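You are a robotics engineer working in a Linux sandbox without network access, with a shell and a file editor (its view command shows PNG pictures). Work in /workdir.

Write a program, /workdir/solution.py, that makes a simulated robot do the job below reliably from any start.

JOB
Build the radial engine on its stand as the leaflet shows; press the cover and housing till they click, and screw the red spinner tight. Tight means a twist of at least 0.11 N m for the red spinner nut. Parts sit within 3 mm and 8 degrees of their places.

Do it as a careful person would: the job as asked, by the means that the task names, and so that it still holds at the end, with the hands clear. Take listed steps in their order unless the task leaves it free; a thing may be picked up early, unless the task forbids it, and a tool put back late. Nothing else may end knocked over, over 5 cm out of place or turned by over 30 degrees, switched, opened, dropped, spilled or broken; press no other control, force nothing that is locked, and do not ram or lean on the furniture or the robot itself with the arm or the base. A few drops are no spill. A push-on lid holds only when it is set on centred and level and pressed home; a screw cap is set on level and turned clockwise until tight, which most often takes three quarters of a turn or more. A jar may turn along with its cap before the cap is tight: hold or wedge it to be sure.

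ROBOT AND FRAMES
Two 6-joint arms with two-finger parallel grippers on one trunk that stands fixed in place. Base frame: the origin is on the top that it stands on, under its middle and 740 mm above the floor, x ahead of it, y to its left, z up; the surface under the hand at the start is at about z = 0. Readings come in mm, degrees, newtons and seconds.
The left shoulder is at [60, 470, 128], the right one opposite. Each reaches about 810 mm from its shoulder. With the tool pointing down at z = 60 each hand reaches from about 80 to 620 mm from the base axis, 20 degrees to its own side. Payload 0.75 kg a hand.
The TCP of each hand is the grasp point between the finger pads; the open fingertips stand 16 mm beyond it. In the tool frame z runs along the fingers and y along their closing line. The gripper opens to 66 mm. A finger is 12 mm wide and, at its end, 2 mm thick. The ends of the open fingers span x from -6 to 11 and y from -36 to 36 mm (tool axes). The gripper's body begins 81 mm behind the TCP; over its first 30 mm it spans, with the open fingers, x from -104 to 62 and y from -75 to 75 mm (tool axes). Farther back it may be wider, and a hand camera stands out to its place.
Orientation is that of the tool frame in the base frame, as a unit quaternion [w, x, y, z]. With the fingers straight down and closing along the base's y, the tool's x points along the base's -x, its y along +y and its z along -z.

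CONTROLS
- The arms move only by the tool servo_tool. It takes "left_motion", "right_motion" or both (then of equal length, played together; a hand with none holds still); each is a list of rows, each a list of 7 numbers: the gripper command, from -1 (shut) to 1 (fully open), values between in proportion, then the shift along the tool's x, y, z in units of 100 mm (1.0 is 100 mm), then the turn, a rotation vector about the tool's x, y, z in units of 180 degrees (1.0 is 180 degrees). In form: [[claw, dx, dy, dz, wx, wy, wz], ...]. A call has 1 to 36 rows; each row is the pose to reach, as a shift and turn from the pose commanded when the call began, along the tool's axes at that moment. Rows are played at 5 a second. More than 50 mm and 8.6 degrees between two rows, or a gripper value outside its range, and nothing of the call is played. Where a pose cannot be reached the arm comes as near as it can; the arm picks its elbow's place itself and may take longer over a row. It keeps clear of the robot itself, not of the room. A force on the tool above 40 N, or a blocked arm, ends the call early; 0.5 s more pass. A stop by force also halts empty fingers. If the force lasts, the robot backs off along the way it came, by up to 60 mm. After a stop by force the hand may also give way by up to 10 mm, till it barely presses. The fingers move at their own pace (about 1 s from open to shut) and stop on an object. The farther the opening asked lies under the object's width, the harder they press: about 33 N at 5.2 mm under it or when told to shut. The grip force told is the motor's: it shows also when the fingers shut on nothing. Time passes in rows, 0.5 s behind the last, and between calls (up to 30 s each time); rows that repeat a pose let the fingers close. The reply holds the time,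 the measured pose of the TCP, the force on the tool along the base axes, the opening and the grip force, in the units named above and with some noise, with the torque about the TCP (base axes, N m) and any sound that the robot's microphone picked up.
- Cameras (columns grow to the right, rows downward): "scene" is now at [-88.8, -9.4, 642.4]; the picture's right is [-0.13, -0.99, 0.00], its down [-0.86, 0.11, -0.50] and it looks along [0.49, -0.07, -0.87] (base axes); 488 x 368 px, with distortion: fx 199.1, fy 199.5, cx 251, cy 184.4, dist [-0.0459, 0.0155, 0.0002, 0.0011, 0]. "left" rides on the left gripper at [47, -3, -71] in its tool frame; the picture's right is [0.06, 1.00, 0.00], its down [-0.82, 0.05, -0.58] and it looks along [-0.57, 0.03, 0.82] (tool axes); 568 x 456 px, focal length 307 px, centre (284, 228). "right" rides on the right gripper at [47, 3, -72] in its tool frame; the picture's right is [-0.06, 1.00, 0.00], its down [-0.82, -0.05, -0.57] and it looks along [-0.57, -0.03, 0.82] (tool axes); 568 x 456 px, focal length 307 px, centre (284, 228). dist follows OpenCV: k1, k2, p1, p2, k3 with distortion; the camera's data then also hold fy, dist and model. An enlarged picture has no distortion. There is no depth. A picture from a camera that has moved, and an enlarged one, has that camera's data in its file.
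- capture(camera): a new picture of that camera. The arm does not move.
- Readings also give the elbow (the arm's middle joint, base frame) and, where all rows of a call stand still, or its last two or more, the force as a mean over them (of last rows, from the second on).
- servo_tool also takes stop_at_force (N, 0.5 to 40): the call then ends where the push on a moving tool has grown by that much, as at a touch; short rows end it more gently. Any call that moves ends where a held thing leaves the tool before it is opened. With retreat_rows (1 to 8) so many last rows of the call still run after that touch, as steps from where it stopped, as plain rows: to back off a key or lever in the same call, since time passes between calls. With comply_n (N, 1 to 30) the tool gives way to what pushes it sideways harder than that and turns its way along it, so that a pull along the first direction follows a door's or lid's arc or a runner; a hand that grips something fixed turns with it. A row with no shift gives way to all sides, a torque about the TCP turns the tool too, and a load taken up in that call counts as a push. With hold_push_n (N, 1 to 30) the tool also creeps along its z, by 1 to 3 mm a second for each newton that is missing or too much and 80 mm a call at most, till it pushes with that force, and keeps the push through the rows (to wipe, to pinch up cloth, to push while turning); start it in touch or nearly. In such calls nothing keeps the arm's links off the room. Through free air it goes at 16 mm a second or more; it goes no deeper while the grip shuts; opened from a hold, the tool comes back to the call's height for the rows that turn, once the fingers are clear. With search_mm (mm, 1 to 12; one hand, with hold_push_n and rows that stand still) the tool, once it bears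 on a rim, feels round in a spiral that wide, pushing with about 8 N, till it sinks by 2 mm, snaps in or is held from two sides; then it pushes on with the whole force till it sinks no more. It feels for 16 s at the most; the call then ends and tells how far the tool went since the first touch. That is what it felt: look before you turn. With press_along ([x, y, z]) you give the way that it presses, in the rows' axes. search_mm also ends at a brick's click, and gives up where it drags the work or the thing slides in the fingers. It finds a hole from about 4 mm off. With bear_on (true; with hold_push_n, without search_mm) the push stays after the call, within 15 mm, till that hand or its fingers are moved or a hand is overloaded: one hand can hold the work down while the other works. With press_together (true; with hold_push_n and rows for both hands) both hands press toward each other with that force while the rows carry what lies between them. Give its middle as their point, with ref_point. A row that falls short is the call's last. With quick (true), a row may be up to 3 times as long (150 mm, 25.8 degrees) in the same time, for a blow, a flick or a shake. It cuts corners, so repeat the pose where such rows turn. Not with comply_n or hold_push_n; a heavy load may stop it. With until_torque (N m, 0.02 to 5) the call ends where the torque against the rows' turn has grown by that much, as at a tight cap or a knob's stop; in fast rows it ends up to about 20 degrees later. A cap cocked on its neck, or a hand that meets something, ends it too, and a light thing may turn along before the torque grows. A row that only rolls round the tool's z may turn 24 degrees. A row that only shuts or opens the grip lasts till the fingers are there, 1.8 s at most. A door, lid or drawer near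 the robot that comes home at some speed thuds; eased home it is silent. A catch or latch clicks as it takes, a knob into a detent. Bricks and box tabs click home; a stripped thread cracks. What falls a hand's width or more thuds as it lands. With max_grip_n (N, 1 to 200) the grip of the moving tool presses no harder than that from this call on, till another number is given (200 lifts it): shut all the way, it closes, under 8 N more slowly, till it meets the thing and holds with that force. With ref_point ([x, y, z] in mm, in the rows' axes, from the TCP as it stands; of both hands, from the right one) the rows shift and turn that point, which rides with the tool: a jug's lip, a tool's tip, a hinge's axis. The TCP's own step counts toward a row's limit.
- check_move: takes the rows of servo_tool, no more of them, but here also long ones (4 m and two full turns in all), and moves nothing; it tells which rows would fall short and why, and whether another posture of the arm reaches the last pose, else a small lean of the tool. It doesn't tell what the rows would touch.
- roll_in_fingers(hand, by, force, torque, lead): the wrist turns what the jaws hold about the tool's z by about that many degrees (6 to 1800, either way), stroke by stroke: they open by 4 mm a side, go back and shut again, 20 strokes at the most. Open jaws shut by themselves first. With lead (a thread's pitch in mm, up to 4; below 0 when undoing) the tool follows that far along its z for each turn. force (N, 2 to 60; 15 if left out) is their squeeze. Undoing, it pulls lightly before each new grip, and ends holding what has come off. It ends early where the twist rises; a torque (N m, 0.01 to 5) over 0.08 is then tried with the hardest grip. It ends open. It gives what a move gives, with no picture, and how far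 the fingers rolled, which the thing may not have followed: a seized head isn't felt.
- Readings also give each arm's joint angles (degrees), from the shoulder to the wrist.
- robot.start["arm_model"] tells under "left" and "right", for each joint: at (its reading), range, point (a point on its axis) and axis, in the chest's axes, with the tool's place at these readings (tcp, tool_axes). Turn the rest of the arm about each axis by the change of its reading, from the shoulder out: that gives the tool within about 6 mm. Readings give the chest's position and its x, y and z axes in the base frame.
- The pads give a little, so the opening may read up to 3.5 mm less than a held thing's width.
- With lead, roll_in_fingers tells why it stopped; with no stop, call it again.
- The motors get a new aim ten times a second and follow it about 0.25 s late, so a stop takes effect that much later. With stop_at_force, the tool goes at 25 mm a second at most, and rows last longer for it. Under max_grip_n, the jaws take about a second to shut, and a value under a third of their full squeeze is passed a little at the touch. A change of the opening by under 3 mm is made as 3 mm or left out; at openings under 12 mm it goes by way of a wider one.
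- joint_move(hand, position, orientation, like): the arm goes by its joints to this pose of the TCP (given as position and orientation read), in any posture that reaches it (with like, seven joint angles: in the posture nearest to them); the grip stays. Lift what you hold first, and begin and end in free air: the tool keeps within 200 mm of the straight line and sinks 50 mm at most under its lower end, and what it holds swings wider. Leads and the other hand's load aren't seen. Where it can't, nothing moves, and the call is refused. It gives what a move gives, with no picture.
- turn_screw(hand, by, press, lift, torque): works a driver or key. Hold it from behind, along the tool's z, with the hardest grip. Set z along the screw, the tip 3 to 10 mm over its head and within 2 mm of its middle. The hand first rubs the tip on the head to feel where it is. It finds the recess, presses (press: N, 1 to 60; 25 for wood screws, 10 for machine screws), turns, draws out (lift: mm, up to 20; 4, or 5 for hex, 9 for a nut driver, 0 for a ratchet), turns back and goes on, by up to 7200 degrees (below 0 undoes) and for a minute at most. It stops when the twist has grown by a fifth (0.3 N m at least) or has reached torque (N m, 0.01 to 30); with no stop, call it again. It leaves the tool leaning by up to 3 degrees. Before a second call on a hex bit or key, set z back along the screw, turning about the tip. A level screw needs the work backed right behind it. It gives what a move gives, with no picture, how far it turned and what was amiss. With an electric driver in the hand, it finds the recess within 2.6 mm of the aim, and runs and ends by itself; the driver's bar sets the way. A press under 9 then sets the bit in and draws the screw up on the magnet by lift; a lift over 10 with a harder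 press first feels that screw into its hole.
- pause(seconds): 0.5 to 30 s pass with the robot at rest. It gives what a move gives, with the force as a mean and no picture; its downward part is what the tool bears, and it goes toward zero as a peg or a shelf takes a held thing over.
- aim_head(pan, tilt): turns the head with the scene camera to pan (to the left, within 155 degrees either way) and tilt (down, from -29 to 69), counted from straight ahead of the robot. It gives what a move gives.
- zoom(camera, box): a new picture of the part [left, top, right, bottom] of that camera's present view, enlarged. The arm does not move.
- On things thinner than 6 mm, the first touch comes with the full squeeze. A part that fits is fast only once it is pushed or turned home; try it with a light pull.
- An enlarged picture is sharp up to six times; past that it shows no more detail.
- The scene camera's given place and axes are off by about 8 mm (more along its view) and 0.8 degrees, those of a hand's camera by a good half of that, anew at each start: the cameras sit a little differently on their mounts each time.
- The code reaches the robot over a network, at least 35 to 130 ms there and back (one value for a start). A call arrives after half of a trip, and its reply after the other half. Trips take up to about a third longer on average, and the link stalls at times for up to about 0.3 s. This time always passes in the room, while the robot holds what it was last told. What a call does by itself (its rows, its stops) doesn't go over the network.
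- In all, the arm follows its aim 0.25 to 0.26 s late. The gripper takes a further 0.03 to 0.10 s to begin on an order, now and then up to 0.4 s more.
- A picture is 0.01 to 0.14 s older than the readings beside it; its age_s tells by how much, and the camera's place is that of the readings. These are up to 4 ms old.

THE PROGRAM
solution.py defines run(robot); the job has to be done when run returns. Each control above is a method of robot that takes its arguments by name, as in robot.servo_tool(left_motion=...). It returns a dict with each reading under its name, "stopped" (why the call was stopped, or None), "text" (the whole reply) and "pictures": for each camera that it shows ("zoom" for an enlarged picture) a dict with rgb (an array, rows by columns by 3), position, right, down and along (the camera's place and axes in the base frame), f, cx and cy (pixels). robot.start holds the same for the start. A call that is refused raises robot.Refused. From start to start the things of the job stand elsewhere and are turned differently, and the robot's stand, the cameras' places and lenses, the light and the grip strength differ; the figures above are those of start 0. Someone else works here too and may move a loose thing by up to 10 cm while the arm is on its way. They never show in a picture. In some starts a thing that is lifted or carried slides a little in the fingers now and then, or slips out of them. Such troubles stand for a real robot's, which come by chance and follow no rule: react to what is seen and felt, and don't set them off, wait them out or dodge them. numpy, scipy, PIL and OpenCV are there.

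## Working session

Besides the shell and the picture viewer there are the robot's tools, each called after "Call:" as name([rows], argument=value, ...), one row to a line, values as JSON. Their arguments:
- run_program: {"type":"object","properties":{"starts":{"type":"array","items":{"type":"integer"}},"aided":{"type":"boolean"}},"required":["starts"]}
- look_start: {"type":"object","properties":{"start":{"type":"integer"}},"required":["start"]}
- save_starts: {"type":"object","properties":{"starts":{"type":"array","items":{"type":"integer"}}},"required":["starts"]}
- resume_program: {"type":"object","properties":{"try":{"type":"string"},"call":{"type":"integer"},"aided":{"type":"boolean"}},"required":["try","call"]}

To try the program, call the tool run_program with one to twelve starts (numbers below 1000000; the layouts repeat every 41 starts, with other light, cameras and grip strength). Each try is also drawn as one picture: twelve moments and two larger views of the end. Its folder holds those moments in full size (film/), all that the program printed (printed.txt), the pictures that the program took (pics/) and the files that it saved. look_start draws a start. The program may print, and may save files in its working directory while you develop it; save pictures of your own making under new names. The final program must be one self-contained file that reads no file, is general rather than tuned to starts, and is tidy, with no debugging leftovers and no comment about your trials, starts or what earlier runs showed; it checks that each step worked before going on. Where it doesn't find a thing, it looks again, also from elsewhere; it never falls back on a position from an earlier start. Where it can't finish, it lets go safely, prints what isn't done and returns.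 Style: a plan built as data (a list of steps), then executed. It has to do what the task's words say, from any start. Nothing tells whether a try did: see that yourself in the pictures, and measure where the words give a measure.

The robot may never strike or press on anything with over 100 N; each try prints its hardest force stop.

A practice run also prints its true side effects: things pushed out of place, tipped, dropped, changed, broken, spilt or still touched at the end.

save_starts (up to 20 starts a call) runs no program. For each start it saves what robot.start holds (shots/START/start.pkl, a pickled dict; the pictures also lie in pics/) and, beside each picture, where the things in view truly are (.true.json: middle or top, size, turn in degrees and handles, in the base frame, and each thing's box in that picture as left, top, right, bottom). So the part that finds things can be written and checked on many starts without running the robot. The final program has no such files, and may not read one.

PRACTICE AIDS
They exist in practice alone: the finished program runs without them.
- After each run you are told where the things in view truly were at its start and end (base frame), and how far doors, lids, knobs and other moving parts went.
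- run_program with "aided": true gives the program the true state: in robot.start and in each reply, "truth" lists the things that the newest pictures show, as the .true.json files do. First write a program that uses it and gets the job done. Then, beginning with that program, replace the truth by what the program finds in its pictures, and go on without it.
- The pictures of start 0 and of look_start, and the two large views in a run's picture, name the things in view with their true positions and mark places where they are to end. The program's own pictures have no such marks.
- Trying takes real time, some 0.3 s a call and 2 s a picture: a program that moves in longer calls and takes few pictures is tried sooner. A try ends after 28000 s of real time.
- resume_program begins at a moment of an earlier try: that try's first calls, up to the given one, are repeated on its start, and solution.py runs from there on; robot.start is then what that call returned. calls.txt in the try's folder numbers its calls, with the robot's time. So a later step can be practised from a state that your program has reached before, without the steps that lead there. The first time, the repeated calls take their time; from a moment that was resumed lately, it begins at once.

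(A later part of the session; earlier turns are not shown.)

```bash
cd /workdir && for r in 050 053 055 056 060; do echo -n "$r: "; ls runs/*$r* | tr '\n' ' '; echo; done; ls runs | tail -20
```

```text
050: runs/050_start20: calls.txt film film.png pics printed.txt solution.py  runs/050_start21: calls.txt film film.png pics printed.txt solution.py  runs/050_start22: calls.txt film film.png pics printed.txt solution.py  runs/050_start23: calls.txt film film.png pics printed.txt solution.py  runs/050_start24: calls.txt film film.png pics printed.txt solution.py  runs/050_start25: calls.txt film film.png pics printed.txt solution.py  runs/050_start26: calls.txt film film.png pics printed.txt solution.py  runs/050_start27: calls.txt film film.png pics printed.txt solution.py  runs/050_start28: calls.txt film film.png pics printed.txt solution.py  runs/050_start29: calls.txt film film.png pics printed.txt solution.py  runs/050_start30: calls.txt film film.png pics printed.txt solution.py  runs/050_start31: calls.txt film film.png pics printed.txt solution.py 
053: runs/053_start32: calls.txt film film.png pics printed.txt solution.py  runs/053_start33: calls.txt film film.png pics printed.txt solution.py  runs/053_start34: calls.txt film film.png pics printed.txt solution.py  runs/053_start35: calls.txt film film.png pics printed.txt solution.py  runs/053_start36: calls.txt film film.png pics printed.txt solution.py  runs/053_start37: calls.txt film film.png pics printed.txt solution.py  runs/053_start38: calls.txt film film.png pics printed.txt solution.py  runs/053_start39: calls.txt film film.png pics printed.txt solution.py  runs/053_start40: calls.txt film film.png pics printed.txt solution.py  runs/053_start424242: calls.txt film film.png pics printed.txt solution.py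  runs/053_start5063: calls.txt film film.png pics printed.txt solution.py  runs/053_start77017: calls.txt film film.png pics printed.txt solution.py 
055: runs/055_start298: calls.txt d0019.jpg d0021.jpg d0023.jpg d0025.jpg d0027.jpg d0029.jpg d0036.jpg d0038.jpg d0040.jpg d0042.jpg d0044.jpg d0046.jpg d0049.jpg d0059.jpg d0066.jpg d0071.jpg d0074.jpg d0080.jpg d0083.jpg d0093.jpg d0100.jpg d0107.jpg d0110.jpg d0116.jpg d0119.jpg d0129.jpg d0136.jpg d0141.jpg d0144.jpg d0150.jpg d0153.jpg d0163.jpg d0170.jpg d0177.jpg d0180.jpg d0186.jpg d0189.jpg d0199.jpg d0206.jpg d0215.jpg d0218.jpg d0224.jpg d0227.jpg d0230.jpg d0249.jpg d0259.jpg d0266.jpg d0273.jpg d0276.jpg d0282.jpg d0285.jpg d0295.jpg d0302.jpg d0307.jpg d0310.jpg d0316.jpg d0321.jpg d0331.jpg d0338.jpg d0343.jpg d0346.jpg d0352.jpg d0355.jpg d0368.jpg d0378.jpg d0385.jpg d0390.jpg d0393.jpg d0399.jpg d0402.jpg d0410.jpg d0418.jpg d0423.jpg d0426.jpg d0432.jpg d0435.jpg d0445.jpg d0452.jpg d0457.jpg d0460.jpg d0466.jpg d0469.jpg d0472.jpg d0482.jpg d0489.jpg d0496.jpg d0499.jpg d0505.jpg d0508.jpg d0518.jpg d0526.jpg d0535.jpg d0538.jpg d0544.jpg d0547.jpg d0564.jpg d0567.jpg d0575.jpg d0582.jpg d0590.jpg d0595.jpg d0598.jpg d0604.jpg d0607.jpg d0610.jpg d0634.jpg d0637.jpg d0640.jpg d0649.jpg d0660.jpg d0667.jpg d0675.jpg d0678.jpg d0683.jpg d0696.jpg d0709.jpg d0726.jpg d0739.jpg d0752.jpg d0765.jpg d0787.jpg d0790.jpg d0801.jpg d0804.jpg d0815.jpg film film.png log.txt pan0014.json pan0014.png pan0246.json pan0246.png pan0632.json pan0632.png pics printed.txt s_0.pkl s_116.pkl s_14.pkl s_150.pkl s_186.pkl s_224.pkl s_230.pkl s_234.pkl s_246.pkl s_282.pkl s_29.pkl s_316.pkl s_352.pkl s_365.pkl s_399.pkl s_432.pkl s_46.pkl s_466.pkl s_505.pkl s_544.pkl s_559.pkl s_604.pkl s_616.pkl s_620.pkl s_632.pkl s_634.pkl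 s_675.pkl s_785.pkl s_80.pkl s_816.pkl solution.py  runs/055_start33: calls.txt d0019.jpg d0021.jpg d0023.jpg d0025.jpg d0027.jpg d0029.jpg d0036.jpg d0038.jpg d0040.jpg d0042.jpg d0044.jpg d0046.jpg d0051.jpg d0061.jpg d0069.jpg d0076.jpg d0079.jpg d0085.jpg d0090.jpg d0100.jpg d0107.jpg d0112.jpg d0115.jpg d0121.jpg d0124.jpg d0134.jpg d0141.jpg d0148.jpg d0151.jpg d0157.jpg d0160.jpg d0168.jpg d0175.jpg d0180.jpg d0183.jpg d0189.jpg d0193.jpg d0203.jpg d0210.jpg d0215.jpg d0218.jpg d0224.jpg d0227.jpg d0237.jpg d0244.jpg d0249.jpg d0252.jpg d0258.jpg d0261.jpg d0264.jpg d0274.jpg d0281.jpg d0288.jpg d0291.jpg d0297.jpg d0302.jpg d0305.jpg d0313.jpg d0320.jpg d0325.jpg d0328.jpg d0331.jpg d0337.jpg d0340.jpg d0355.jpg d0363.jpg d0371.jpg d0376.jpg d0379.jpg d0385.jpg d0390.jpg d0400.jpg d0407.jpg d0412.jpg d0415.jpg d0421.jpg d0424.jpg d0427.jpg d0437.jpg d0444.jpg d0451.jpg d0454.jpg d0460.jpg d0463.jpg d0466.jpg d0476.jpg d0483.jpg d0488.jpg d0491.jpg d0497.jpg d0500.jpg d0510.jpg d0518.jpg d0527.jpg d0530.jpg d0536.jpg d0539.jpg d0552.jpg d0562.jpg d0569.jpg d0574.jpg d0577.jpg d0583.jpg d0588.jpg d0599.jpg d0607.jpg d0614.jpg d0622.jpg d0625.jpg d0630.jpg d0643.jpg d0656.jpg d0669.jpg d0682.jpg d0700.jpg d0702.jpg d0707.jpg d0720.jpg d0733.jpg d0768.jpg d0773.jpg d0784.jpg d0787.jpg d0798.jpg film film.png log.txt pan0014.json pan0014.png pan0698.json pan0698.png pics printed.txt s_0.pkl s_121.pkl s_14.pkl s_157.pkl s_189.pkl s_224.pkl s_258.pkl s_29.pkl s_297.pkl s_337.pkl s_350.pkl s_385.pkl s_424.pkl s_46.pkl s_463.pkl s_497.pkl s_536.pkl s_548.pkl s_583.pkl s_622.pkl s_682.pkl s_686.pkl s_698.pkl s_700.pkl s_766.pkl s_799.pkl s_85.pkl solution.py  runs/055_start339: calls.txt d0019.jpg d0021.jpg d0023.jpg d0025.jpg d0027.jpg d0029.jpg d0036.jpg d0038.jpg d0040.jpg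 d0042.jpg d0044.jpg d0046.jpg d0049.jpg d0059.jpg d0066.jpg d0071.jpg d0074.jpg d0080.jpg d0083.jpg d0091.jpg d0098.jpg d0103.jpg d0106.jpg d0112.jpg d0115.jpg d0125.jpg d0132.jpg d0143.jpg d0146.jpg d0152.jpg d0155.jpg d0163.jpg d0170.jpg d0175.jpg d0178.jpg d0184.jpg d0187.jpg d0190.jpg d0209.jpg d0217.jpg d0224.jpg d0235.jpg d0238.jpg d0244.jpg d0247.jpg d0257.jpg d0264.jpg d0276.jpg d0286.jpg d0295.jpg d0298.jpg d0304.jpg d0307.jpg d0317.jpg d0324.jpg d0329.jpg d0332.jpg d0338.jpg d0343.jpg d0353.jpg d0360.jpg d0365.jpg d0368.jpg d0374.jpg d0377.jpg d0391.jpg d0401.jpg d0408.jpg d0413.jpg d0416.jpg d0422.jpg d0425.jpg d0428.jpg d0438.jpg d0445.jpg d0450.jpg d0453.jpg d0459.jpg d0463.jpg d0473.jpg d0482.jpg d0487.jpg d0490.jpg d0496.jpg d0499.jpg d0509.jpg d0516.jpg d0521.jpg d0524.jpg d0530.jpg d0533.jpg d0543.jpg d0563.jpg d0571.jpg d0578.jpg d0588.jpg d0593.jpg d0596.jpg d0602.jpg d0605.jpg d0620.jpg d0623.jpg d0633.jpg d0640.jpg d0648.jpg d0653.jpg d0656.jpg d0662.jpg d0665.jpg d0668.jpg d0692.jpg d0695.jpg d0708.jpg d0717.jpg d0722.jpg d0730.jpg d0732.jpg d0739.jpg d0760.jpg d0773.jpg d0786.jpg d0799.jpg d0812.jpg d0825.jpg d0847.jpg d0850.jpg d0863.jpg d0866.jpg d0877.jpg film film.png log.txt pan0014.json pan0014.png pan0206.json pan0206.png pan0560.json pan0560.png pan0690.json pan0690.png pics printed.txt s_0.pkl s_112.pkl s_14.pkl s_152.pkl s_184.pkl s_190.pkl s_194.pkl s_206.pkl s_244.pkl s_29.pkl s_304.pkl s_338.pkl s_374.pkl s_388.pkl s_425.pkl s_459.pkl s_46.pkl s_496.pkl s_530.pkl s_544.pkl s_548.pkl s_560.pkl s_602.pkl s_615.pkl s_662.pkl s_674.pkl s_678.pkl s_690.pkl s_692.pkl s_730.pkl s_80.pkl s_845.pkl s_878.pkl solution.py  runs/055_start35: calls.txt d0019.jpg d0021.jpg d0023.jpg d0025.jpg d0027.jpg d0029.jpg d0036.jpg d0038.jpg d0040.jpg d0042.jpg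 d0044.jpg d0046.jpg d0049.jpg d0059.jpg d0066.jpg d0073.jpg d0076.jpg d0082.jpg d0086.jpg d0096.jpg d0103.jpg d0110.jpg d0113.jpg d0119.jpg d0123.jpg d0131.jpg d0138.jpg d0147.jpg d0150.jpg d0156.jpg d0159.jpg d0162.jpg d0172.jpg d0181.jpg d0186.jpg d0189.jpg d0195.jpg d0198.jpg d0206.jpg d0215.jpg d0220.jpg d0223.jpg d0229.jpg d0232.jpg d0242.jpg d0251.jpg d0260.jpg d0263.jpg d0269.jpg d0272.jpg d0282.jpg d0289.jpg d0298.jpg d0301.jpg d0304.jpg d0310.jpg d0315.jpg d0318.jpg d0328.jpg d0335.jpg d0342.jpg d0345.jpg d0351.jpg d0354.jpg d0368.jpg d0397.jpg d0405.jpg d0413.jpg d0418.jpg d0421.jpg d0427.jpg d0430.jpg d0440.jpg d0448.jpg d0453.jpg d0456.jpg d0462.jpg d0465.jpg d0468.jpg d0478.jpg d0485.jpg d0493.jpg d0501.jpg d0508.jpg d0511.jpg d0517.jpg d0520.jpg d0530.jpg d0537.jpg d0544.jpg d0547.jpg d0553.jpg d0556.jpg d0566.jpg d0573.jpg d0578.jpg d0581.jpg d0587.jpg d0590.jpg d0607.jpg d0617.jpg d0624.jpg d0629.jpg d0632.jpg d0638.jpg d0643.jpg d0646.jpg d0657.jpg d0670.jpg d0675.jpg d0683.jpg d0685.jpg d0690.jpg d0703.jpg d0716.jpg d0731.jpg d0744.jpg d0757.jpg d0770.jpg d0787.jpg d0805.jpg d0810.jpg d0823.jpg d0826.jpg d0837.jpg film film.png log.txt pan0014.json pan0014.png pan0394.json pan0394.png pics printed.txt s_0.pkl s_119.pkl s_14.pkl s_156.pkl s_195.pkl s_229.pkl s_269.pkl s_29.pkl s_310.pkl s_351.pkl s_365.pkl s_378.pkl s_382.pkl s_394.pkl s_427.pkl s_46.pkl s_465.pkl s_517.pkl s_553.pkl s_587.pkl s_604.pkl s_638.pkl s_683.pkl s_803.pkl s_82.pkl s_838.pkl solution.py  runs/055_start74: calls.txt d0019.jpg d0021.jpg d0023.jpg d0025.jpg d0027.jpg d0029.jpg d0036.jpg d0038.jpg d0040.jpg d0042.jpg d0044.jpg d0046.jpg d0049.jpg d0059.jpg d0066.jpg d0077.jpg d0080.jpg d0086.jpg d0089.jpg d0097.jpg d0105.jpg d0110.jpg d0113.jpg d0119.jpg d0123.jpg d0133.jpg d0140.jpg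 d0147.jpg d0150.jpg d0156.jpg d0161.jpg d0171.jpg d0183.jpg d0190.jpg d0193.jpg d0199.jpg d0204.jpg d0214.jpg d0221.jpg d0230.jpg d0233.jpg d0239.jpg d0242.jpg d0252.jpg d0259.jpg d0271.jpg d0276.jpg d0279.jpg d0285.jpg d0288.jpg d0291.jpg d0301.jpg d0309.jpg d0314.jpg d0317.jpg d0323.jpg d0328.jpg d0338.jpg d0345.jpg d0353.jpg d0358.jpg d0361.jpg d0367.jpg d0370.jpg d0385.jpg d0393.jpg d0401.jpg d0406.jpg d0409.jpg d0415.jpg d0420.jpg d0430.jpg d0437.jpg d0442.jpg d0445.jpg d0451.jpg d0454.jpg d0457.jpg d0467.jpg d0475.jpg d0480.jpg d0483.jpg d0489.jpg d0492.jpg d0500.jpg d0507.jpg d0512.jpg d0515.jpg d0521.jpg d0524.jpg d0534.jpg d0541.jpg d0551.jpg d0558.jpg d0561.jpg d0567.jpg d0571.jpg d0584.jpg d0592.jpg d0599.jpg d0607.jpg d0619.jpg d0627.jpg d0634.jpg d0637.jpg d0643.jpg d0648.jpg d0659.jpg d0667.jpg d0676.jpg d0684.jpg d0687.jpg d0696.jpg d0713.jpg d0726.jpg d0739.jpg d0752.jpg d0769.jpg d0782.jpg d0802.jpg d0805.jpg d0816.jpg d0819.jpg d0830.jpg film film.png log.txt pan0014.json pan0014.png pics printed.txt s_0.pkl s_119.pkl s_14.pkl s_156.pkl s_199.pkl s_239.pkl s_285.pkl s_29.pkl s_323.pkl s_367.pkl s_380.pkl s_415.pkl s_454.pkl s_46.pkl s_489.pkl s_521.pkl s_567.pkl s_580.pkl s_643.pkl s_684.pkl s_800.pkl s_831.pkl s_86.pkl solution.py  runs/055_start76: calls.txt d0019.jpg d0021.jpg d0023.jpg d0025.jpg d0027.jpg d0029.jpg d0036.jpg d0038.jpg d0040.jpg d0042.jpg d0044.jpg d0046.jpg d0049.jpg d0059.jpg d0066.jpg d0071.jpg d0074.jpg d0080.jpg d0083.jpg d0091.jpg d0098.jpg d0103.jpg d0106.jpg d0112.jpg d0115.jpg d0125.jpg d0132.jpg d0143.jpg d0146.jpg d0152.jpg d0155.jpg d0158.jpg d0168.jpg d0175.jpg d0184.jpg d0187.jpg d0193.jpg d0196.jpg d0204.jpg d0211.jpg d0226.jpg d0229.jpg d0235.jpg d0238.jpg d0248.jpg d0255.jpg d0264.jpg d0267.jpg d0273.jpg d0276.jpg d0286.jpg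 d0293.jpg d0301.jpg d0306.jpg d0309.jpg d0315.jpg d0320.jpg d0330.jpg d0337.jpg d0347.jpg d0352.jpg d0355.jpg d0361.jpg d0364.jpg d0380.jpg d0390.jpg d0397.jpg d0404.jpg d0407.jpg d0413.jpg d0416.jpg d0426.jpg d0434.jpg d0439.jpg d0442.jpg d0445.jpg d0451.jpg d0454.jpg d0464.jpg d0474.jpg d0479.jpg d0482.jpg d0488.jpg d0491.jpg d0501.jpg d0508.jpg d0513.jpg d0516.jpg d0522.jpg d0525.jpg d0535.jpg d0543.jpg d0548.jpg d0551.jpg d0557.jpg d0561.jpg d0574.jpg d0584.jpg d0593.jpg d0598.jpg d0601.jpg d0607.jpg d0612.jpg d0615.jpg d0633.jpg d0636.jpg d0647.jpg d0660.jpg d0665.jpg d0673.jpg d0676.jpg d0681.jpg d0694.jpg d0707.jpg d0720.jpg d0733.jpg d0746.jpg d0767.jpg d0791.jpg d0794.jpg d0807.jpg d0810.jpg d0821.jpg film film.png log.txt pan0014.json pan0014.png pan0631.json pan0631.png pics printed.txt s_0.pkl s_112.pkl s_14.pkl s_152.pkl s_193.pkl s_235.pkl s_273.pkl s_29.pkl s_315.pkl s_361.pkl s_377.pkl s_413.pkl s_451.pkl s_46.pkl s_488.pkl s_522.pkl s_557.pkl s_571.pkl s_607.pkl s_615.pkl s_619.pkl s_631.pkl s_633.pkl s_673.pkl s_789.pkl s_80.pkl s_822.pkl solution.py 
056: runs/056_start298: calls.txt d0019.jpg d0021.jpg d0023.jpg d0025.jpg d0027.jpg d0029.jpg d0036.jpg d0038.jpg d0040.jpg d0042.jpg d0044.jpg d0046.jpg d0049.jpg d0059.jpg d0066.jpg d0071.jpg d0074.jpg d0080.jpg d0083.jpg d0091.jpg d0100.jpg d0105.jpg d0108.jpg d0114.jpg d0117.jpg d0127.jpg d0134.jpg d0150.jpg d0159.jpg d0162.jpg d0168.jpg d0171.jpg d0181.jpg d0188.jpg d0193.jpg d0196.jpg d0202.jpg d0205.jpg d0215.jpg d0224.jpg d0235.jpg d0238.jpg d0244.jpg d0247.jpg d0257.jpg d0264.jpg d0271.jpg d0274.jpg d0280.jpg d0283.jpg d0293.jpg d0300.jpg d0309.jpg d0312.jpg d0318.jpg d0323.jpg d0333.jpg d0342.jpg d0347.jpg d0350.jpg d0353.jpg d0359.jpg d0362.jpg d0375.jpg d0385.jpg d0392.jpg d0397.jpg d0400.jpg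 d0406.jpg d0409.jpg d0419.jpg d0427.jpg d0440.jpg d0443.jpg d0449.jpg d0452.jpg d0462.jpg d0469.jpg d0474.jpg d0477.jpg d0483.jpg d0486.jpg d0489.jpg d0499.jpg d0506.jpg d0511.jpg d0514.jpg d0520.jpg d0523.jpg d0533.jpg d0541.jpg d0552.jpg d0555.jpg d0561.jpg d0564.jpg d0579.jpg d0582.jpg d0590.jpg d0597.jpg d0605.jpg d0612.jpg d0615.jpg d0621.jpg d0624.jpg d0627.jpg d0638.jpg d0647.jpg d0654.jpg d0662.jpg d0665.jpg d0670.jpg d0683.jpg d0696.jpg d0709.jpg d0722.jpg d0735.jpg d0748.jpg d0766.jpg d0769.jpg d0780.jpg d0783.jpg d0796.jpg film film.png log.txt pan0014.json pan0014.png pics printed.txt s_0.pkl s_114.pkl s_14.pkl s_168.pkl s_202.pkl s_244.pkl s_280.pkl s_29.pkl s_318.pkl s_359.pkl s_372.pkl s_406.pkl s_449.pkl s_46.pkl s_483.pkl s_520.pkl s_561.pkl s_574.pkl s_621.pkl s_662.pkl s_764.pkl s_797.pkl s_80.pkl solution.py  runs/056_start339: calls.txt d0019.jpg d0021.jpg d0023.jpg d0025.jpg d0027.jpg d0029.jpg d0036.jpg d0038.jpg d0040.jpg d0042.jpg d0044.jpg d0046.jpg d0049.jpg d0059.jpg d0066.jpg d0079.jpg d0082.jpg d0088.jpg d0091.jpg d0099.jpg d0106.jpg d0119.jpg d0122.jpg d0128.jpg d0131.jpg d0141.jpg d0154.jpg d0161.jpg d0164.jpg d0167.jpg d0173.jpg d0176.jpg d0184.jpg d0191.jpg d0200.jpg d0203.jpg d0209.jpg d0212.jpg d0222.jpg d0231.jpg d0236.jpg d0239.jpg d0245.jpg d0248.jpg d0258.jpg d0265.jpg d0276.jpg d0279.jpg d0285.jpg d0288.jpg d0298.jpg d0305.jpg d0310.jpg d0313.jpg d0319.jpg d0324.jpg d0334.jpg d0341.jpg d0346.jpg d0349.jpg d0355.jpg d0358.jpg d0373.jpg d0383.jpg d0390.jpg d0400.jpg d0405.jpg d0408.jpg d0414.jpg d0417.jpg d0427.jpg d0435.jpg d0440.jpg d0443.jpg d0449.jpg d0452.jpg d0455.jpg d0463.jpg d0470.jpg d0475.jpg d0480.jpg d0485.jpg d0488.jpg d0494.jpg d0497.jpg d0507.jpg d0514.jpg d0519.jpg d0522.jpg d0528.jpg d0531.jpg d0541.jpg d0549.jpg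 d0556.jpg d0559.jpg d0565.jpg d0568.jpg d0583.jpg d0586.jpg d0594.jpg d0601.jpg d0606.jpg d0609.jpg d0615.jpg d0618.jpg d0621.jpg d0624.jpg d0637.jpg d0648.jpg d0653.jpg d0661.jpg d0663.jpg d0670.jpg d0683.jpg d0696.jpg d0709.jpg d0722.jpg d0735.jpg d0748.jpg d0787.jpg d0790.jpg d0801.jpg d0804.jpg d0815.jpg film film.png log.txt pan0014.json pan0014.png pics printed.txt s_0.pkl s_128.pkl s_14.pkl s_173.pkl s_209.pkl s_245.pkl s_285.pkl s_29.pkl s_319.pkl s_355.pkl s_370.pkl s_414.pkl s_449.pkl s_46.pkl s_494.pkl s_528.pkl s_565.pkl s_578.pkl s_615.pkl s_661.pkl s_785.pkl s_816.pkl s_88.pkl solution.py  runs/056_start35: calls.txt d0019.jpg d0021.jpg d0023.jpg d0025.jpg d0027.jpg d0029.jpg d0036.jpg d0038.jpg d0040.jpg d0042.jpg d0044.jpg d0046.jpg d0049.jpg d0059.jpg...
< truncated lines 3-5 >
...d0670.jpg d0681.jpg d0689.jpg d0694.jpg d0702.jpg d0705.jpg d0710.jpg d0727.jpg d0742.jpg d0755.jpg d0768.jpg d0781.jpg d0794.jpg d0814.jpg d0819.jpg d0830.jpg d0835.jpg d0846.jpg film film.png log.txt pan0014.json pan0014.png pics printed.txt s_0.pkl s_125.pkl s_14.pkl s_161.pkl s_201.pkl s_239.pkl s_273.pkl s_29.pkl s_316.pkl s_368.pkl s_382.pkl s_426.pkl s_46.pkl s_463.pkl s_516.pkl s_556.pkl s_598.pkl s_611.pkl s_659.pkl s_702.pkl s_812.pkl s_847.pkl s_86.pkl solution.py  runs/060_start458: calls.txt d0019.jpg d0021.jpg d0023.jpg d0025.jpg d0027.jpg d0029.jpg d0036.jpg d0038.jpg d0040.jpg d0042.jpg d0044.jpg d0046.jpg d0049.jpg d0052.jpg d0055.jpg d0065.jpg d0072.jpg d0080.jpg d0087.jpg d0090.jpg d0096.jpg d0099.jpg d0107.jpg d0114.jpg d0119.jpg d0122.jpg d0128.jpg d0131.jpg d0141.jpg d0148.jpg d0153.jpg d0156.jpg d0162.jpg d0165.jpg d0168.jpg d0171.jpg d0181.jpg d0188.jpg d0200.jpg d0207.jpg d0210.jpg d0216.jpg d0219.jpg d0227.jpg d0234.jpg d0241.jpg d0244.jpg d0247.jpg d0250.jpg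 d0256.jpg d0259.jpg d0269.jpg d0276.jpg d0283.jpg d0286.jpg d0292.jpg d0295.jpg d0298.jpg d0301.jpg d0311.jpg d0318.jpg d0328.jpg d0333.jpg d0336.jpg d0342.jpg d0345.jpg d0348.jpg d0353.jpg d0363.jpg d0370.jpg d0375.jpg d0378.jpg d0384.jpg d0387.jpg d0405.jpg d0408.jpg d0413.jpg d0423.jpg d0431.jpg d0436.jpg d0439.jpg d0445.jpg d0448.jpg d0458.jpg d0466.jpg d0471.jpg d0474.jpg d0480.jpg d0484.jpg d0494.jpg d0501.jpg d0506.jpg d0509.jpg d0515.jpg d0520.jpg d0523.jpg d0528.jpg d0536.jpg d0543.jpg d0548.jpg d0551.jpg d0557.jpg d0562.jpg d0565.jpg d0570.jpg d0573.jpg d0592.jpg d0600.jpg d0608.jpg d0615.jpg d0618.jpg d0624.jpg d0628.jpg d0645.jpg d0648.jpg d0653.jpg d0663.jpg d0672.jpg d0681.jpg d0684.jpg d0690.jpg d0695.jpg d0698.jpg d0701.jpg d0712.jpg d0728.jpg d0733.jpg d0741.jpg d0772.jpg d0775.jpg d0786.jpg d0795.jpg d0804.jpg d0812.jpg d0815.jpg d0820.jpg d0833.jpg d0846.jpg d0859.jpg d0876.jpg d0889.jpg d0902.jpg d0937.jpg d0942.jpg d0953.jpg d0956.jpg d0967.jpg film film.png log.txt pan0014.json pan0014.png pan0589.json pan0589.png pan0770.json pan0770.png pics printed.txt s_0.pkl s_128.pkl s_14.pkl s_162.pkl s_216.pkl s_256.pkl s_29.pkl s_292.pkl s_342.pkl s_384.pkl s_400.pkl s_445.pkl s_46.pkl s_480.pkl s_515.pkl s_557.pkl s_573.pkl s_577.pkl s_589.pkl s_624.pkl s_640.pkl s_690.pkl s_741.pkl s_754.pkl s_758.pkl s_770.pkl s_772.pkl s_812.pkl s_935.pkl s_96.pkl s_968.pkl solution.py  runs/060_start459: calls.txt d0019.jpg d0021.jpg d0023.jpg d0025.jpg d0027.jpg d0029.jpg d0036.jpg d0038.jpg d0040.jpg d0042.jpg d0044.jpg d0046.jpg d0049.jpg d0052.jpg d0055.jpg d0065.jpg d0072.jpg d0077.jpg d0080.jpg d0086.jpg d0089.jpg d0099.jpg d0108.jpg d0113.jpg d0116.jpg d0122.jpg d0125.jpg d0135.jpg d0142.jpg d0149.jpg d0152.jpg d0158.jpg d0161.jpg d0164.jpg d0167.jpg d0170.jpg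 d0189.jpg d0197.jpg d0204.jpg d0209.jpg d0212.jpg d0218.jpg d0221.jpg d0229.jpg d0236.jpg d0241.jpg d0244.jpg d0250.jpg d0253.jpg d0261.jpg d0268.jpg d0275.jpg d0278.jpg d0281.jpg d0284.jpg d0290.jpg d0293.jpg d0296.jpg d0299.jpg d0309.jpg d0316.jpg d0327.jpg d0330.jpg d0336.jpg d0339.jpg d0342.jpg d0347.jpg d0357.jpg d0364.jpg d0369.jpg d0372.jpg d0378.jpg d0381.jpg d0396.jpg d0399.jpg d0402.jpg d0412.jpg d0420.jpg d0425.jpg d0428.jpg d0434.jpg d0439.jpg d0449.jpg d0456.jpg d0461.jpg d0464.jpg d0470.jpg d0473.jpg d0483.jpg d0491.jpg d0496.jpg d0499.jpg d0505.jpg d0510.jpg d0513.jpg d0518.jpg d0521.jpg d0531.jpg d0538.jpg d0543.jpg d0546.jpg d0552.jpg d0557.jpg d0560.jpg d0565.jpg d0575.jpg d0583.jpg d0594.jpg d0597.jpg d0603.jpg d0606.jpg d0621.jpg d0624.jpg d0629.jpg d0639.jpg d0646.jpg d0651.jpg d0654.jpg d0660.jpg d0665.jpg d0668.jpg d0671.jpg d0682.jpg d0696.jpg d0701.jpg d0709.jpg d0711.jpg d0716.jpg d0729.jpg d0744.jpg d0757.jpg d0770.jpg d0783.jpg d0796.jpg d0818.jpg d0823.jpg d0834.jpg d0837.jpg d0848.jpg film film.png log.txt pan0014.json pan0014.png pan0186.json pan0186.png pics printed.txt s_0.pkl s_122.pkl s_14.pkl s_158.pkl s_170.pkl s_174.pkl s_186.pkl s_218.pkl s_250.pkl s_29.pkl s_290.pkl s_336.pkl s_378.pkl s_391.pkl s_434.pkl s_46.pkl s_470.pkl s_505.pkl s_552.pkl s_603.pkl s_616.pkl s_660.pkl s_709.pkl s_816.pkl s_849.pkl s_86.pkl solution.py  runs/060_start460: calls.txt d0019.jpg d0021.jpg d0023.jpg d0025.jpg d0027.jpg d0029.jpg d0036.jpg d0038.jpg d0040.jpg d0042.jpg d0044.jpg d0046.jpg d0049.jpg d0052.jpg d0055.jpg d0058.jpg d0068.jpg d0076.jpg d0083.jpg d0086.jpg d0092.jpg d0095.jpg d0103.jpg d0110.jpg d0119.jpg d0122.jpg d0128.jpg d0131.jpg d0141.jpg d0149.jpg d0158.jpg d0161.jpg d0167.jpg d0170.jpg d0173.jpg d0176.jpg d0186.jpg d0193.jpg d0198.jpg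 d0201.jpg d0207.jpg d0210.jpg d0220.jpg d0231.jpg d0236.jpg d0239.jpg d0245.jpg d0248.jpg d0258.jpg d0265.jpg d0276.jpg d0279.jpg d0285.jpg d0288.jpg d0291.jpg d0294.jpg d0304.jpg d0311.jpg d0324.jpg d0327.jpg d0333.jpg d0336.jpg d0339.jpg d0344.jpg d0354.jpg d0361.jpg d0366.jpg d0369.jpg d0375.jpg d0378.jpg d0394.jpg d0397.jpg d0402.jpg d0412.jpg d0420.jpg d0425.jpg d0428.jpg d0434.jpg d0437.jpg d0440.jpg d0450.jpg d0458.jpg d0465.jpg d0468.jpg d0474.jpg d0477.jpg d0480.jpg d0490.jpg d0497.jpg d0504.jpg d0507.jpg d0513.jpg d0518.jpg d0521.jpg d0526.jpg d0536.jpg d0543.jpg d0548.jpg d0551.jpg d0557.jpg d0562.jpg d0565.jpg d0570.jpg d0580.jpg d0588.jpg d0593.jpg d0596.jpg d0602.jpg d0606.jpg d0620.jpg d0623.jpg d0628.jpg d0636.jpg d0643.jpg d0648.jpg d0651.jpg d0657.jpg d0662.jpg d0665.jpg d0668.jpg d0671.jpg d0682.jpg d0690.jpg d0697.jpg d0705.jpg d0707.jpg d0714.jpg d0727.jpg d0740.jpg d0753.jpg d0766.jpg d0779.jpg d0792.jpg d0829.jpg d0834.jpg d0845.jpg d0850.jpg d0861.jpg film film.png log.txt pan0014.json pan0014.png pics printed.txt s_0.pkl s_128.pkl s_14.pkl s_167.pkl s_207.pkl s_245.pkl s_285.pkl s_29.pkl s_333.pkl s_375.pkl s_389.pkl s_437.pkl s_46.pkl s_477.pkl s_513.pkl s_557.pkl s_602.pkl s_615.pkl s_657.pkl s_705.pkl s_827.pkl s_862.pkl s_92.pkl solution.py  runs/060_start461: calls.txt d0019.jpg d0021.jpg d0023.jpg d0025.jpg d0027.jpg d0029.jpg d0036.jpg d0038.jpg d0040.jpg d0042.jpg d0044.jpg d0046.jpg d0049.jpg d0052.jpg d0055.jpg d0065.jpg d0072.jpg d0086.jpg d0091.jpg d0094.jpg d0100.jpg d0103.jpg d0106.jpg d0114.jpg d0121.jpg d0130.jpg d0133.jpg d0139.jpg d0142.jpg d0145.jpg d0164.jpg d0174.jpg d0181.jpg d0196.jpg d0199.jpg d0205.jpg d0208.jpg d0211.jpg d0214.jpg d0224.jpg d0231.jpg d0236.jpg d0239.jpg d0245.jpg d0248.jpg d0258.jpg d0265.jpg d0274.jpg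 d0277.jpg d0283.jpg d0286.jpg d0294.jpg d0303.jpg d0314.jpg d0317.jpg d0323.jpg d0326.jpg d0329.jpg d0332.jpg d0335.jpg d0345.jpg d0356.jpg d0363.jpg d0366.jpg d0372.jpg d0375.jpg d0378.jpg d0383.jpg d0393.jpg d0400.jpg d0405.jpg d0408.jpg d0414.jpg d0417.jpg d0433.jpg d0436.jpg d0441.jpg d0449.jpg d0456.jpg d0463.jpg d0466.jpg d0472.jpg d0475.jpg d0478.jpg d0488.jpg d0496.jpg d0501.jpg d0504.jpg d0510.jpg d0514.jpg d0524.jpg d0531.jpg d0540.jpg d0543.jpg d0549.jpg d0554.jpg d0557.jpg d0562.jpg d0565.jpg d0575.jpg d0582.jpg d0590.jpg d0595.jpg d0598.jpg d0601.jpg d0604.jpg d0610.jpg d0615.jpg d0618.jpg d0623.jpg d0633.jpg d0640.jpg d0647.jpg d0650.jpg d0656.jpg d0659.jpg d0674.jpg d0677.jpg d0682.jpg d0692.jpg d0699.jpg d0704.jpg d0707.jpg d0713.jpg d0718.jpg d0721.jpg d0724.jpg d0735.jpg d0746.jpg d0751.jpg d0759.jpg d0761.jpg d0768.jpg d0783.jpg d0796.jpg d0809.jpg d0822.jpg d0835.jpg d0848.jpg d0861.jpg d0892.jpg d0895.jpg d0906.jpg d0909.jpg d0920.jpg film film.png log.txt pan0014.json pan0014.png pan0161.json pan0161.png pics printed.txt s_0.pkl s_100.pkl s_139.pkl s_14.pkl s_145.pkl s_149.pkl s_161.pkl s_205.pkl s_245.pkl s_283.pkl s_29.pkl s_323.pkl s_372.pkl s_414.pkl s_428.pkl s_46.pkl s_475.pkl s_510.pkl s_549.pkl s_610.pkl s_656.pkl s_669.pkl s_713.pkl s_759.pkl s_890.pkl s_921.pkl solution.py  runs/060_start462: calls.txt d0019.jpg d0021.jpg d0023.jpg d0025.jpg d0027.jpg d0029.jpg d0036.jpg d0038.jpg d0040.jpg d0042.jpg d0044.jpg d0046.jpg d0049.jpg d0052.jpg d0055.jpg d0065.jpg d0073.jpg d0078.jpg d0081.jpg d0087.jpg d0090.jpg d0098.jpg d0105.jpg d0110.jpg d0113.jpg d0119.jpg d0122.jpg d0132.jpg d0139.jpg d0150.jpg d0153.jpg d0159.jpg d0162.jpg d0165.jpg d0168.jpg d0176.jpg d0183.jpg d0192.jpg d0195.jpg d0201.jpg d0204.jpg d0214.jpg d0221.jpg d0226.jpg d0229.jpg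 d0235.jpg d0238.jpg d0248.jpg d0255.jpg d0266.jpg d0269.jpg d0275.jpg d0278.jpg d0281.jpg d0284.jpg d0294.jpg d0301.jpg d0312.jpg d0315.jpg d0321.jpg d0324.jpg d0327.jpg d0332.jpg d0342.jpg d0349.jpg d0354.jpg d0357.jpg d0363.jpg d0366.jpg d0381.jpg d0384.jpg d0389.jpg d0399.jpg d0409.jpg d0416.jpg d0419.jpg d0425.jpg d0428.jpg d0431.jpg d0441.jpg d0448.jpg d0453.jpg d0456.jpg d0462.jpg d0466.jpg d0476.jpg d0483.jpg d0488.jpg d0491.jpg d0497.jpg d0502.jpg d0505.jpg d0510.jpg d0520.jpg d0527.jpg d0534.jpg d0537.jpg d0543.jpg d0548.jpg d0551.jpg d0556.jpg d0566.jpg d0576.jpg d0583.jpg d0586.jpg d0592.jpg d0595.jpg d0610.jpg d0613.jpg d0616.jpg d0619.jpg d0629.jpg d0636.jpg d0643.jpg d0646.jpg d0652.jpg d0655.jpg d0658.jpg d0661.jpg d0664.jpg d0675.jpg d0690.jpg d0697.jpg d0705.jpg d0707.jpg d0712.jpg d0731.jpg d0744.jpg d0757.jpg d0770.jpg d0783.jpg d0796.jpg d0814.jpg d0817.jpg d0828.jpg d0831.jpg d0842.jpg film film.png log.txt pan0014.json pan0014.png pics printed.txt s_0.pkl s_119.pkl s_14.pkl s_159.pkl s_201.pkl s_235.pkl s_275.pkl s_29.pkl s_321.pkl s_363.pkl s_376.pkl s_428.pkl s_46.pkl s_462.pkl s_497.pkl s_543.pkl s_592.pkl s_605.pkl s_652.pkl s_705.pkl s_812.pkl s_843.pkl s_87.pkl solution.py  runs/060_start463: calls.txt d0019.jpg d0021.jpg d0023.jpg d0025.jpg d0027.jpg d0029.jpg d0036.jpg d0038.jpg d0040.jpg d0042.jpg d0044.jpg d0046.jpg d0049.jpg d0052.jpg d0055.jpg d0065.jpg d0078.jpg d0087.jpg d0090.jpg d0096.jpg d0099.jpg d0109.jpg d0116.jpg d0123.jpg d0126.jpg d0132.jpg d0135.jpg d0145.jpg d0152.jpg d0161.jpg d0164.jpg d0170.jpg d0173.jpg d0176.jpg d0179.jpg d0187.jpg d0195.jpg d0202.jpg d0205.jpg d0211.jpg d0214.jpg d0224.jpg d0231.jpg d0246.jpg d0249.jpg d0255.jpg d0258.jpg d0268.jpg d0275.jpg d0285.jpg d0290.jpg d0293.jpg d0296.jpg d0302.jpg d0305.jpg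 d0308.jpg d0311.jpg d0319.jpg d0326.jpg d0334.jpg d0339.jpg d0342.jpg d0348.jpg d0351.jpg d0354.jpg d0359.jpg d0369.jpg d0376.jpg d0381.jpg d0384.jpg d0390.jpg d0393.jpg d0408.jpg d0411.jpg d0416.jpg d0426.jpg d0433.jpg d0438.jpg d0441.jpg d0447.jpg d0450.jpg d0453.jpg d0456.jpg d0466.jpg d0486.jpg d0494.jpg d0502.jpg d0509.jpg d0512.jpg d0518.jpg d0521.jpg d0531.jpg d0538.jpg d0545.jpg d0548.jpg d0554.jpg d0559.jpg d0562.jpg d0567.jpg d0570.jpg d0580.jpg d0595.jpg d0605.jpg d0612.jpg d0617.jpg d0620.jpg d0626.jpg d0629.jpg d0632.jpg d0637.jpg d0647.jpg d0655.jpg d0660.jpg d0663.jpg d0669.jpg d0673.jpg d0688.jpg d0691.jpg d0696.jpg d0706.jpg d0713.jpg d0720.jpg d0723.jpg d0729.jpg d0734.jpg d0737.jpg d0740.jpg d0749.jpg d0757.jpg d0764.jpg d0772.jpg d0774.jpg d0779.jpg d0792.jpg d0805.jpg d0818.jpg d0831.jpg d0846.jpg d0859.jpg d0879.jpg d0882.jpg d0893.jpg d0896.jpg d0907.jpg film film.png log.txt pan0014.json pan0014.png pan0483.json pan0483.png pics printed.txt s_0.pkl s_132.pkl s_14.pkl s_170.pkl s_211.pkl s_255.pkl s_29.pkl s_302.pkl s_348.pkl s_390.pkl s_403.pkl s_450.pkl s_46.pkl s_467.pkl s_471.pkl s_483.pkl s_518.pkl s_554.pkl s_626.pkl s_669.pkl s_683.pkl s_729.pkl s_772.pkl s_877.pkl s_908.pkl s_96.pkl solution.py  runs/060_start464: calls.txt d0019.jpg d0021.jpg d0023.jpg d0025.jpg d0027.jpg d0029.jpg d0036.jpg d0038.jpg d0040.jpg d0042.jpg d0044.jpg d0046.jpg d0049.jpg d0052.jpg d0057.jpg d0067.jpg d0074.jpg d0079.jpg d0082.jpg d0088.jpg d0093.jpg d0103.jpg d0110.jpg d0117.jpg d0120.jpg d0126.jpg d0129.jpg d0132.jpg d0140.jpg d0147.jpg d0156.jpg d0159.jpg d0165.jpg d0168.jpg d0171.jpg d0174.jpg d0184.jpg d0191.jpg d0200.jpg d0203.jpg d0209.jpg d0213.jpg d0221.jpg d0228.jpg d0235.jpg d0238.jpg d0244.jpg d0247.jpg d0257.jpg d0264.jpg d0273.jpg d0276.jpg d0282.jpg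 d0285.jpg d0288.jpg d0291.jpg d0301.jpg d0310.jpg d0319.jpg d0322.jpg d0328.jpg d0331.jpg d0334.jpg d0339.jpg d0347.jpg d0358.jpg d0363.jpg d0366.jpg d0372.jpg d0375.jpg d0392.jpg d0395.jpg d0400.jpg d0410.jpg d0417.jpg d0422.jpg d0425.jpg d0431.jpg d0435.jpg d0445.jpg d0452.jpg d0457.jpg d0460.jpg d0466.jpg d0470.jpg d0480.jpg d0487.jpg d0496.jpg d0501.jpg d0508.jpg d0511.jpg d0517.jpg d0522.jpg d0525.jpg d0530.jpg d0538.jpg d0545.jpg d0550.jpg d0553.jpg d0559.jpg d0564.jpg d0567.jpg d0572.jpg d0582.jpg d0589.jpg d0594.jpg d0597.jpg d0603.jpg d0607.jpg d0622.jpg d0625.jpg d0630.jpg d0633.jpg d0643.jpg d0650.jpg d0660.jpg d0665.jpg d0668.jpg d0674.jpg d0679.jpg d0682.jpg d0687.jpg d0698.jpg d0711.jpg d0722.jpg d0730.jpg d0735.jpg d0743.jpg d0745.jpg d0750.jpg d0763.jpg d0776.jpg d0789.jpg d0802.jpg d0815.jpg d0828.jpg d0867.jpg d0872.jpg d0883.jpg d0886.jpg d0897.jpg film film.png log.txt pan0014.json pan0014.png pics printed.txt s_0.pkl s_126.pkl s_14.pkl s_165.pkl s_209.pkl s_244.pkl s_282.pkl s_29.pkl s_328.pkl s_372.pkl s_387.pkl s_431.pkl s_46.pkl s_466.pkl s_517.pkl s_559.pkl s_603.pkl s_617.pkl s_674.pkl s_743.pkl s_865.pkl s_88.pkl s_898.pkl solution.py  runs/060_start465: calls.txt d0019.jpg d0021.jpg d0023.jpg d0025.jpg d0027.jpg d0029.jpg d0036.jpg d0038.jpg d0040.jpg d0042.jpg d0044.jpg d0046.jpg d0049.jpg d0052.jpg d0055.jpg d0065.jpg d0072.jpg d0079.jpg d0082.jpg d0088.jpg d0091.jpg d0094.jpg d0113.jpg d0121.jpg d0128.jpg d0133.jpg d0136.jpg d0142.jpg d0145.jpg d0153.jpg d0161.jpg d0166.jpg d0169.jpg d0175.jpg d0178.jpg d0181.jpg d0184.jpg d0187.jpg d0197.jpg d0206.jpg d0215.jpg d0218.jpg d0224.jpg d0227.jpg d0237.jpg d0244.jpg d0251.jpg d0254.jpg d0260.jpg d0263.jpg d0273.jpg d0280.jpg d0287.jpg d0290.jpg d0296.jpg d0299.jpg d0302.jpg d0305.jpg d0315.jpg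 d0322.jpg d0327.jpg d0330.jpg d0336.jpg d0339.jpg d0342.jpg d0347.jpg d0357.jpg d0364.jpg d0371.jpg d0374.jpg d0380.jpg d0383.jpg d0398.jpg d0401.jpg d0406.jpg d0416.jpg d0423.jpg d0430.jpg d0433.jpg d0439.jpg d0443.jpg d0453.jpg d0460.jpg d0465.jpg d0468.jpg d0474.jpg d0478.jpg d0488.jpg d0495.jpg d0502.jpg d0505.jpg d0511.jpg d0516.jpg d0519.jpg d0524.jpg d0534.jpg d0541.jpg d0549.jpg d0556.jpg d0559.jpg d0565.jpg d0570.jpg d0573.jpg d0578.jpg d0588.jpg d0596.jpg d0601.jpg d0604.jpg d0610.jpg d0613.jpg d0628.jpg d0631.jpg d0636.jpg d0646.jpg d0653.jpg d0658.jpg d0661.jpg d0667.jpg d0672.jpg d0675.jpg d0678.jpg d0689.jpg d0697.jpg d0704.jpg d0712.jpg d0715.jpg d0720.jpg d0733.jpg d0754.jpg d0767.jpg d0784.jpg d0797.jpg d0810.jpg d0832.jpg d0835.jpg d0846.jpg film film.png log.txt pan0014.json pan0014.png pan0110.json pan0110.png pics printed.txt s_0.pkl s_110.pkl s_14.pkl s_142.pkl s_175.pkl s_224.pkl s_260.pkl s_29.pkl s_296.pkl s_336.pkl s_380.pkl s_393.pkl s_439.pkl s_46.pkl s_474.pkl s_511.pkl s_565.pkl s_610.pkl s_623.pkl s_667.pkl s_712.pkl s_830.pkl s_847.pkl s_88.pkl s_94.pkl s_98.pkl solution.py 
056_start449
056_start450
056_start451
056_start452
056_start453
057_start449
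058_start449
059_start449
060_start454
060_start455
060_start456
060_start457
060_start458
060_start459
060_start460
060_start461
060_start462
060_start463
060_start464
060_start465
```

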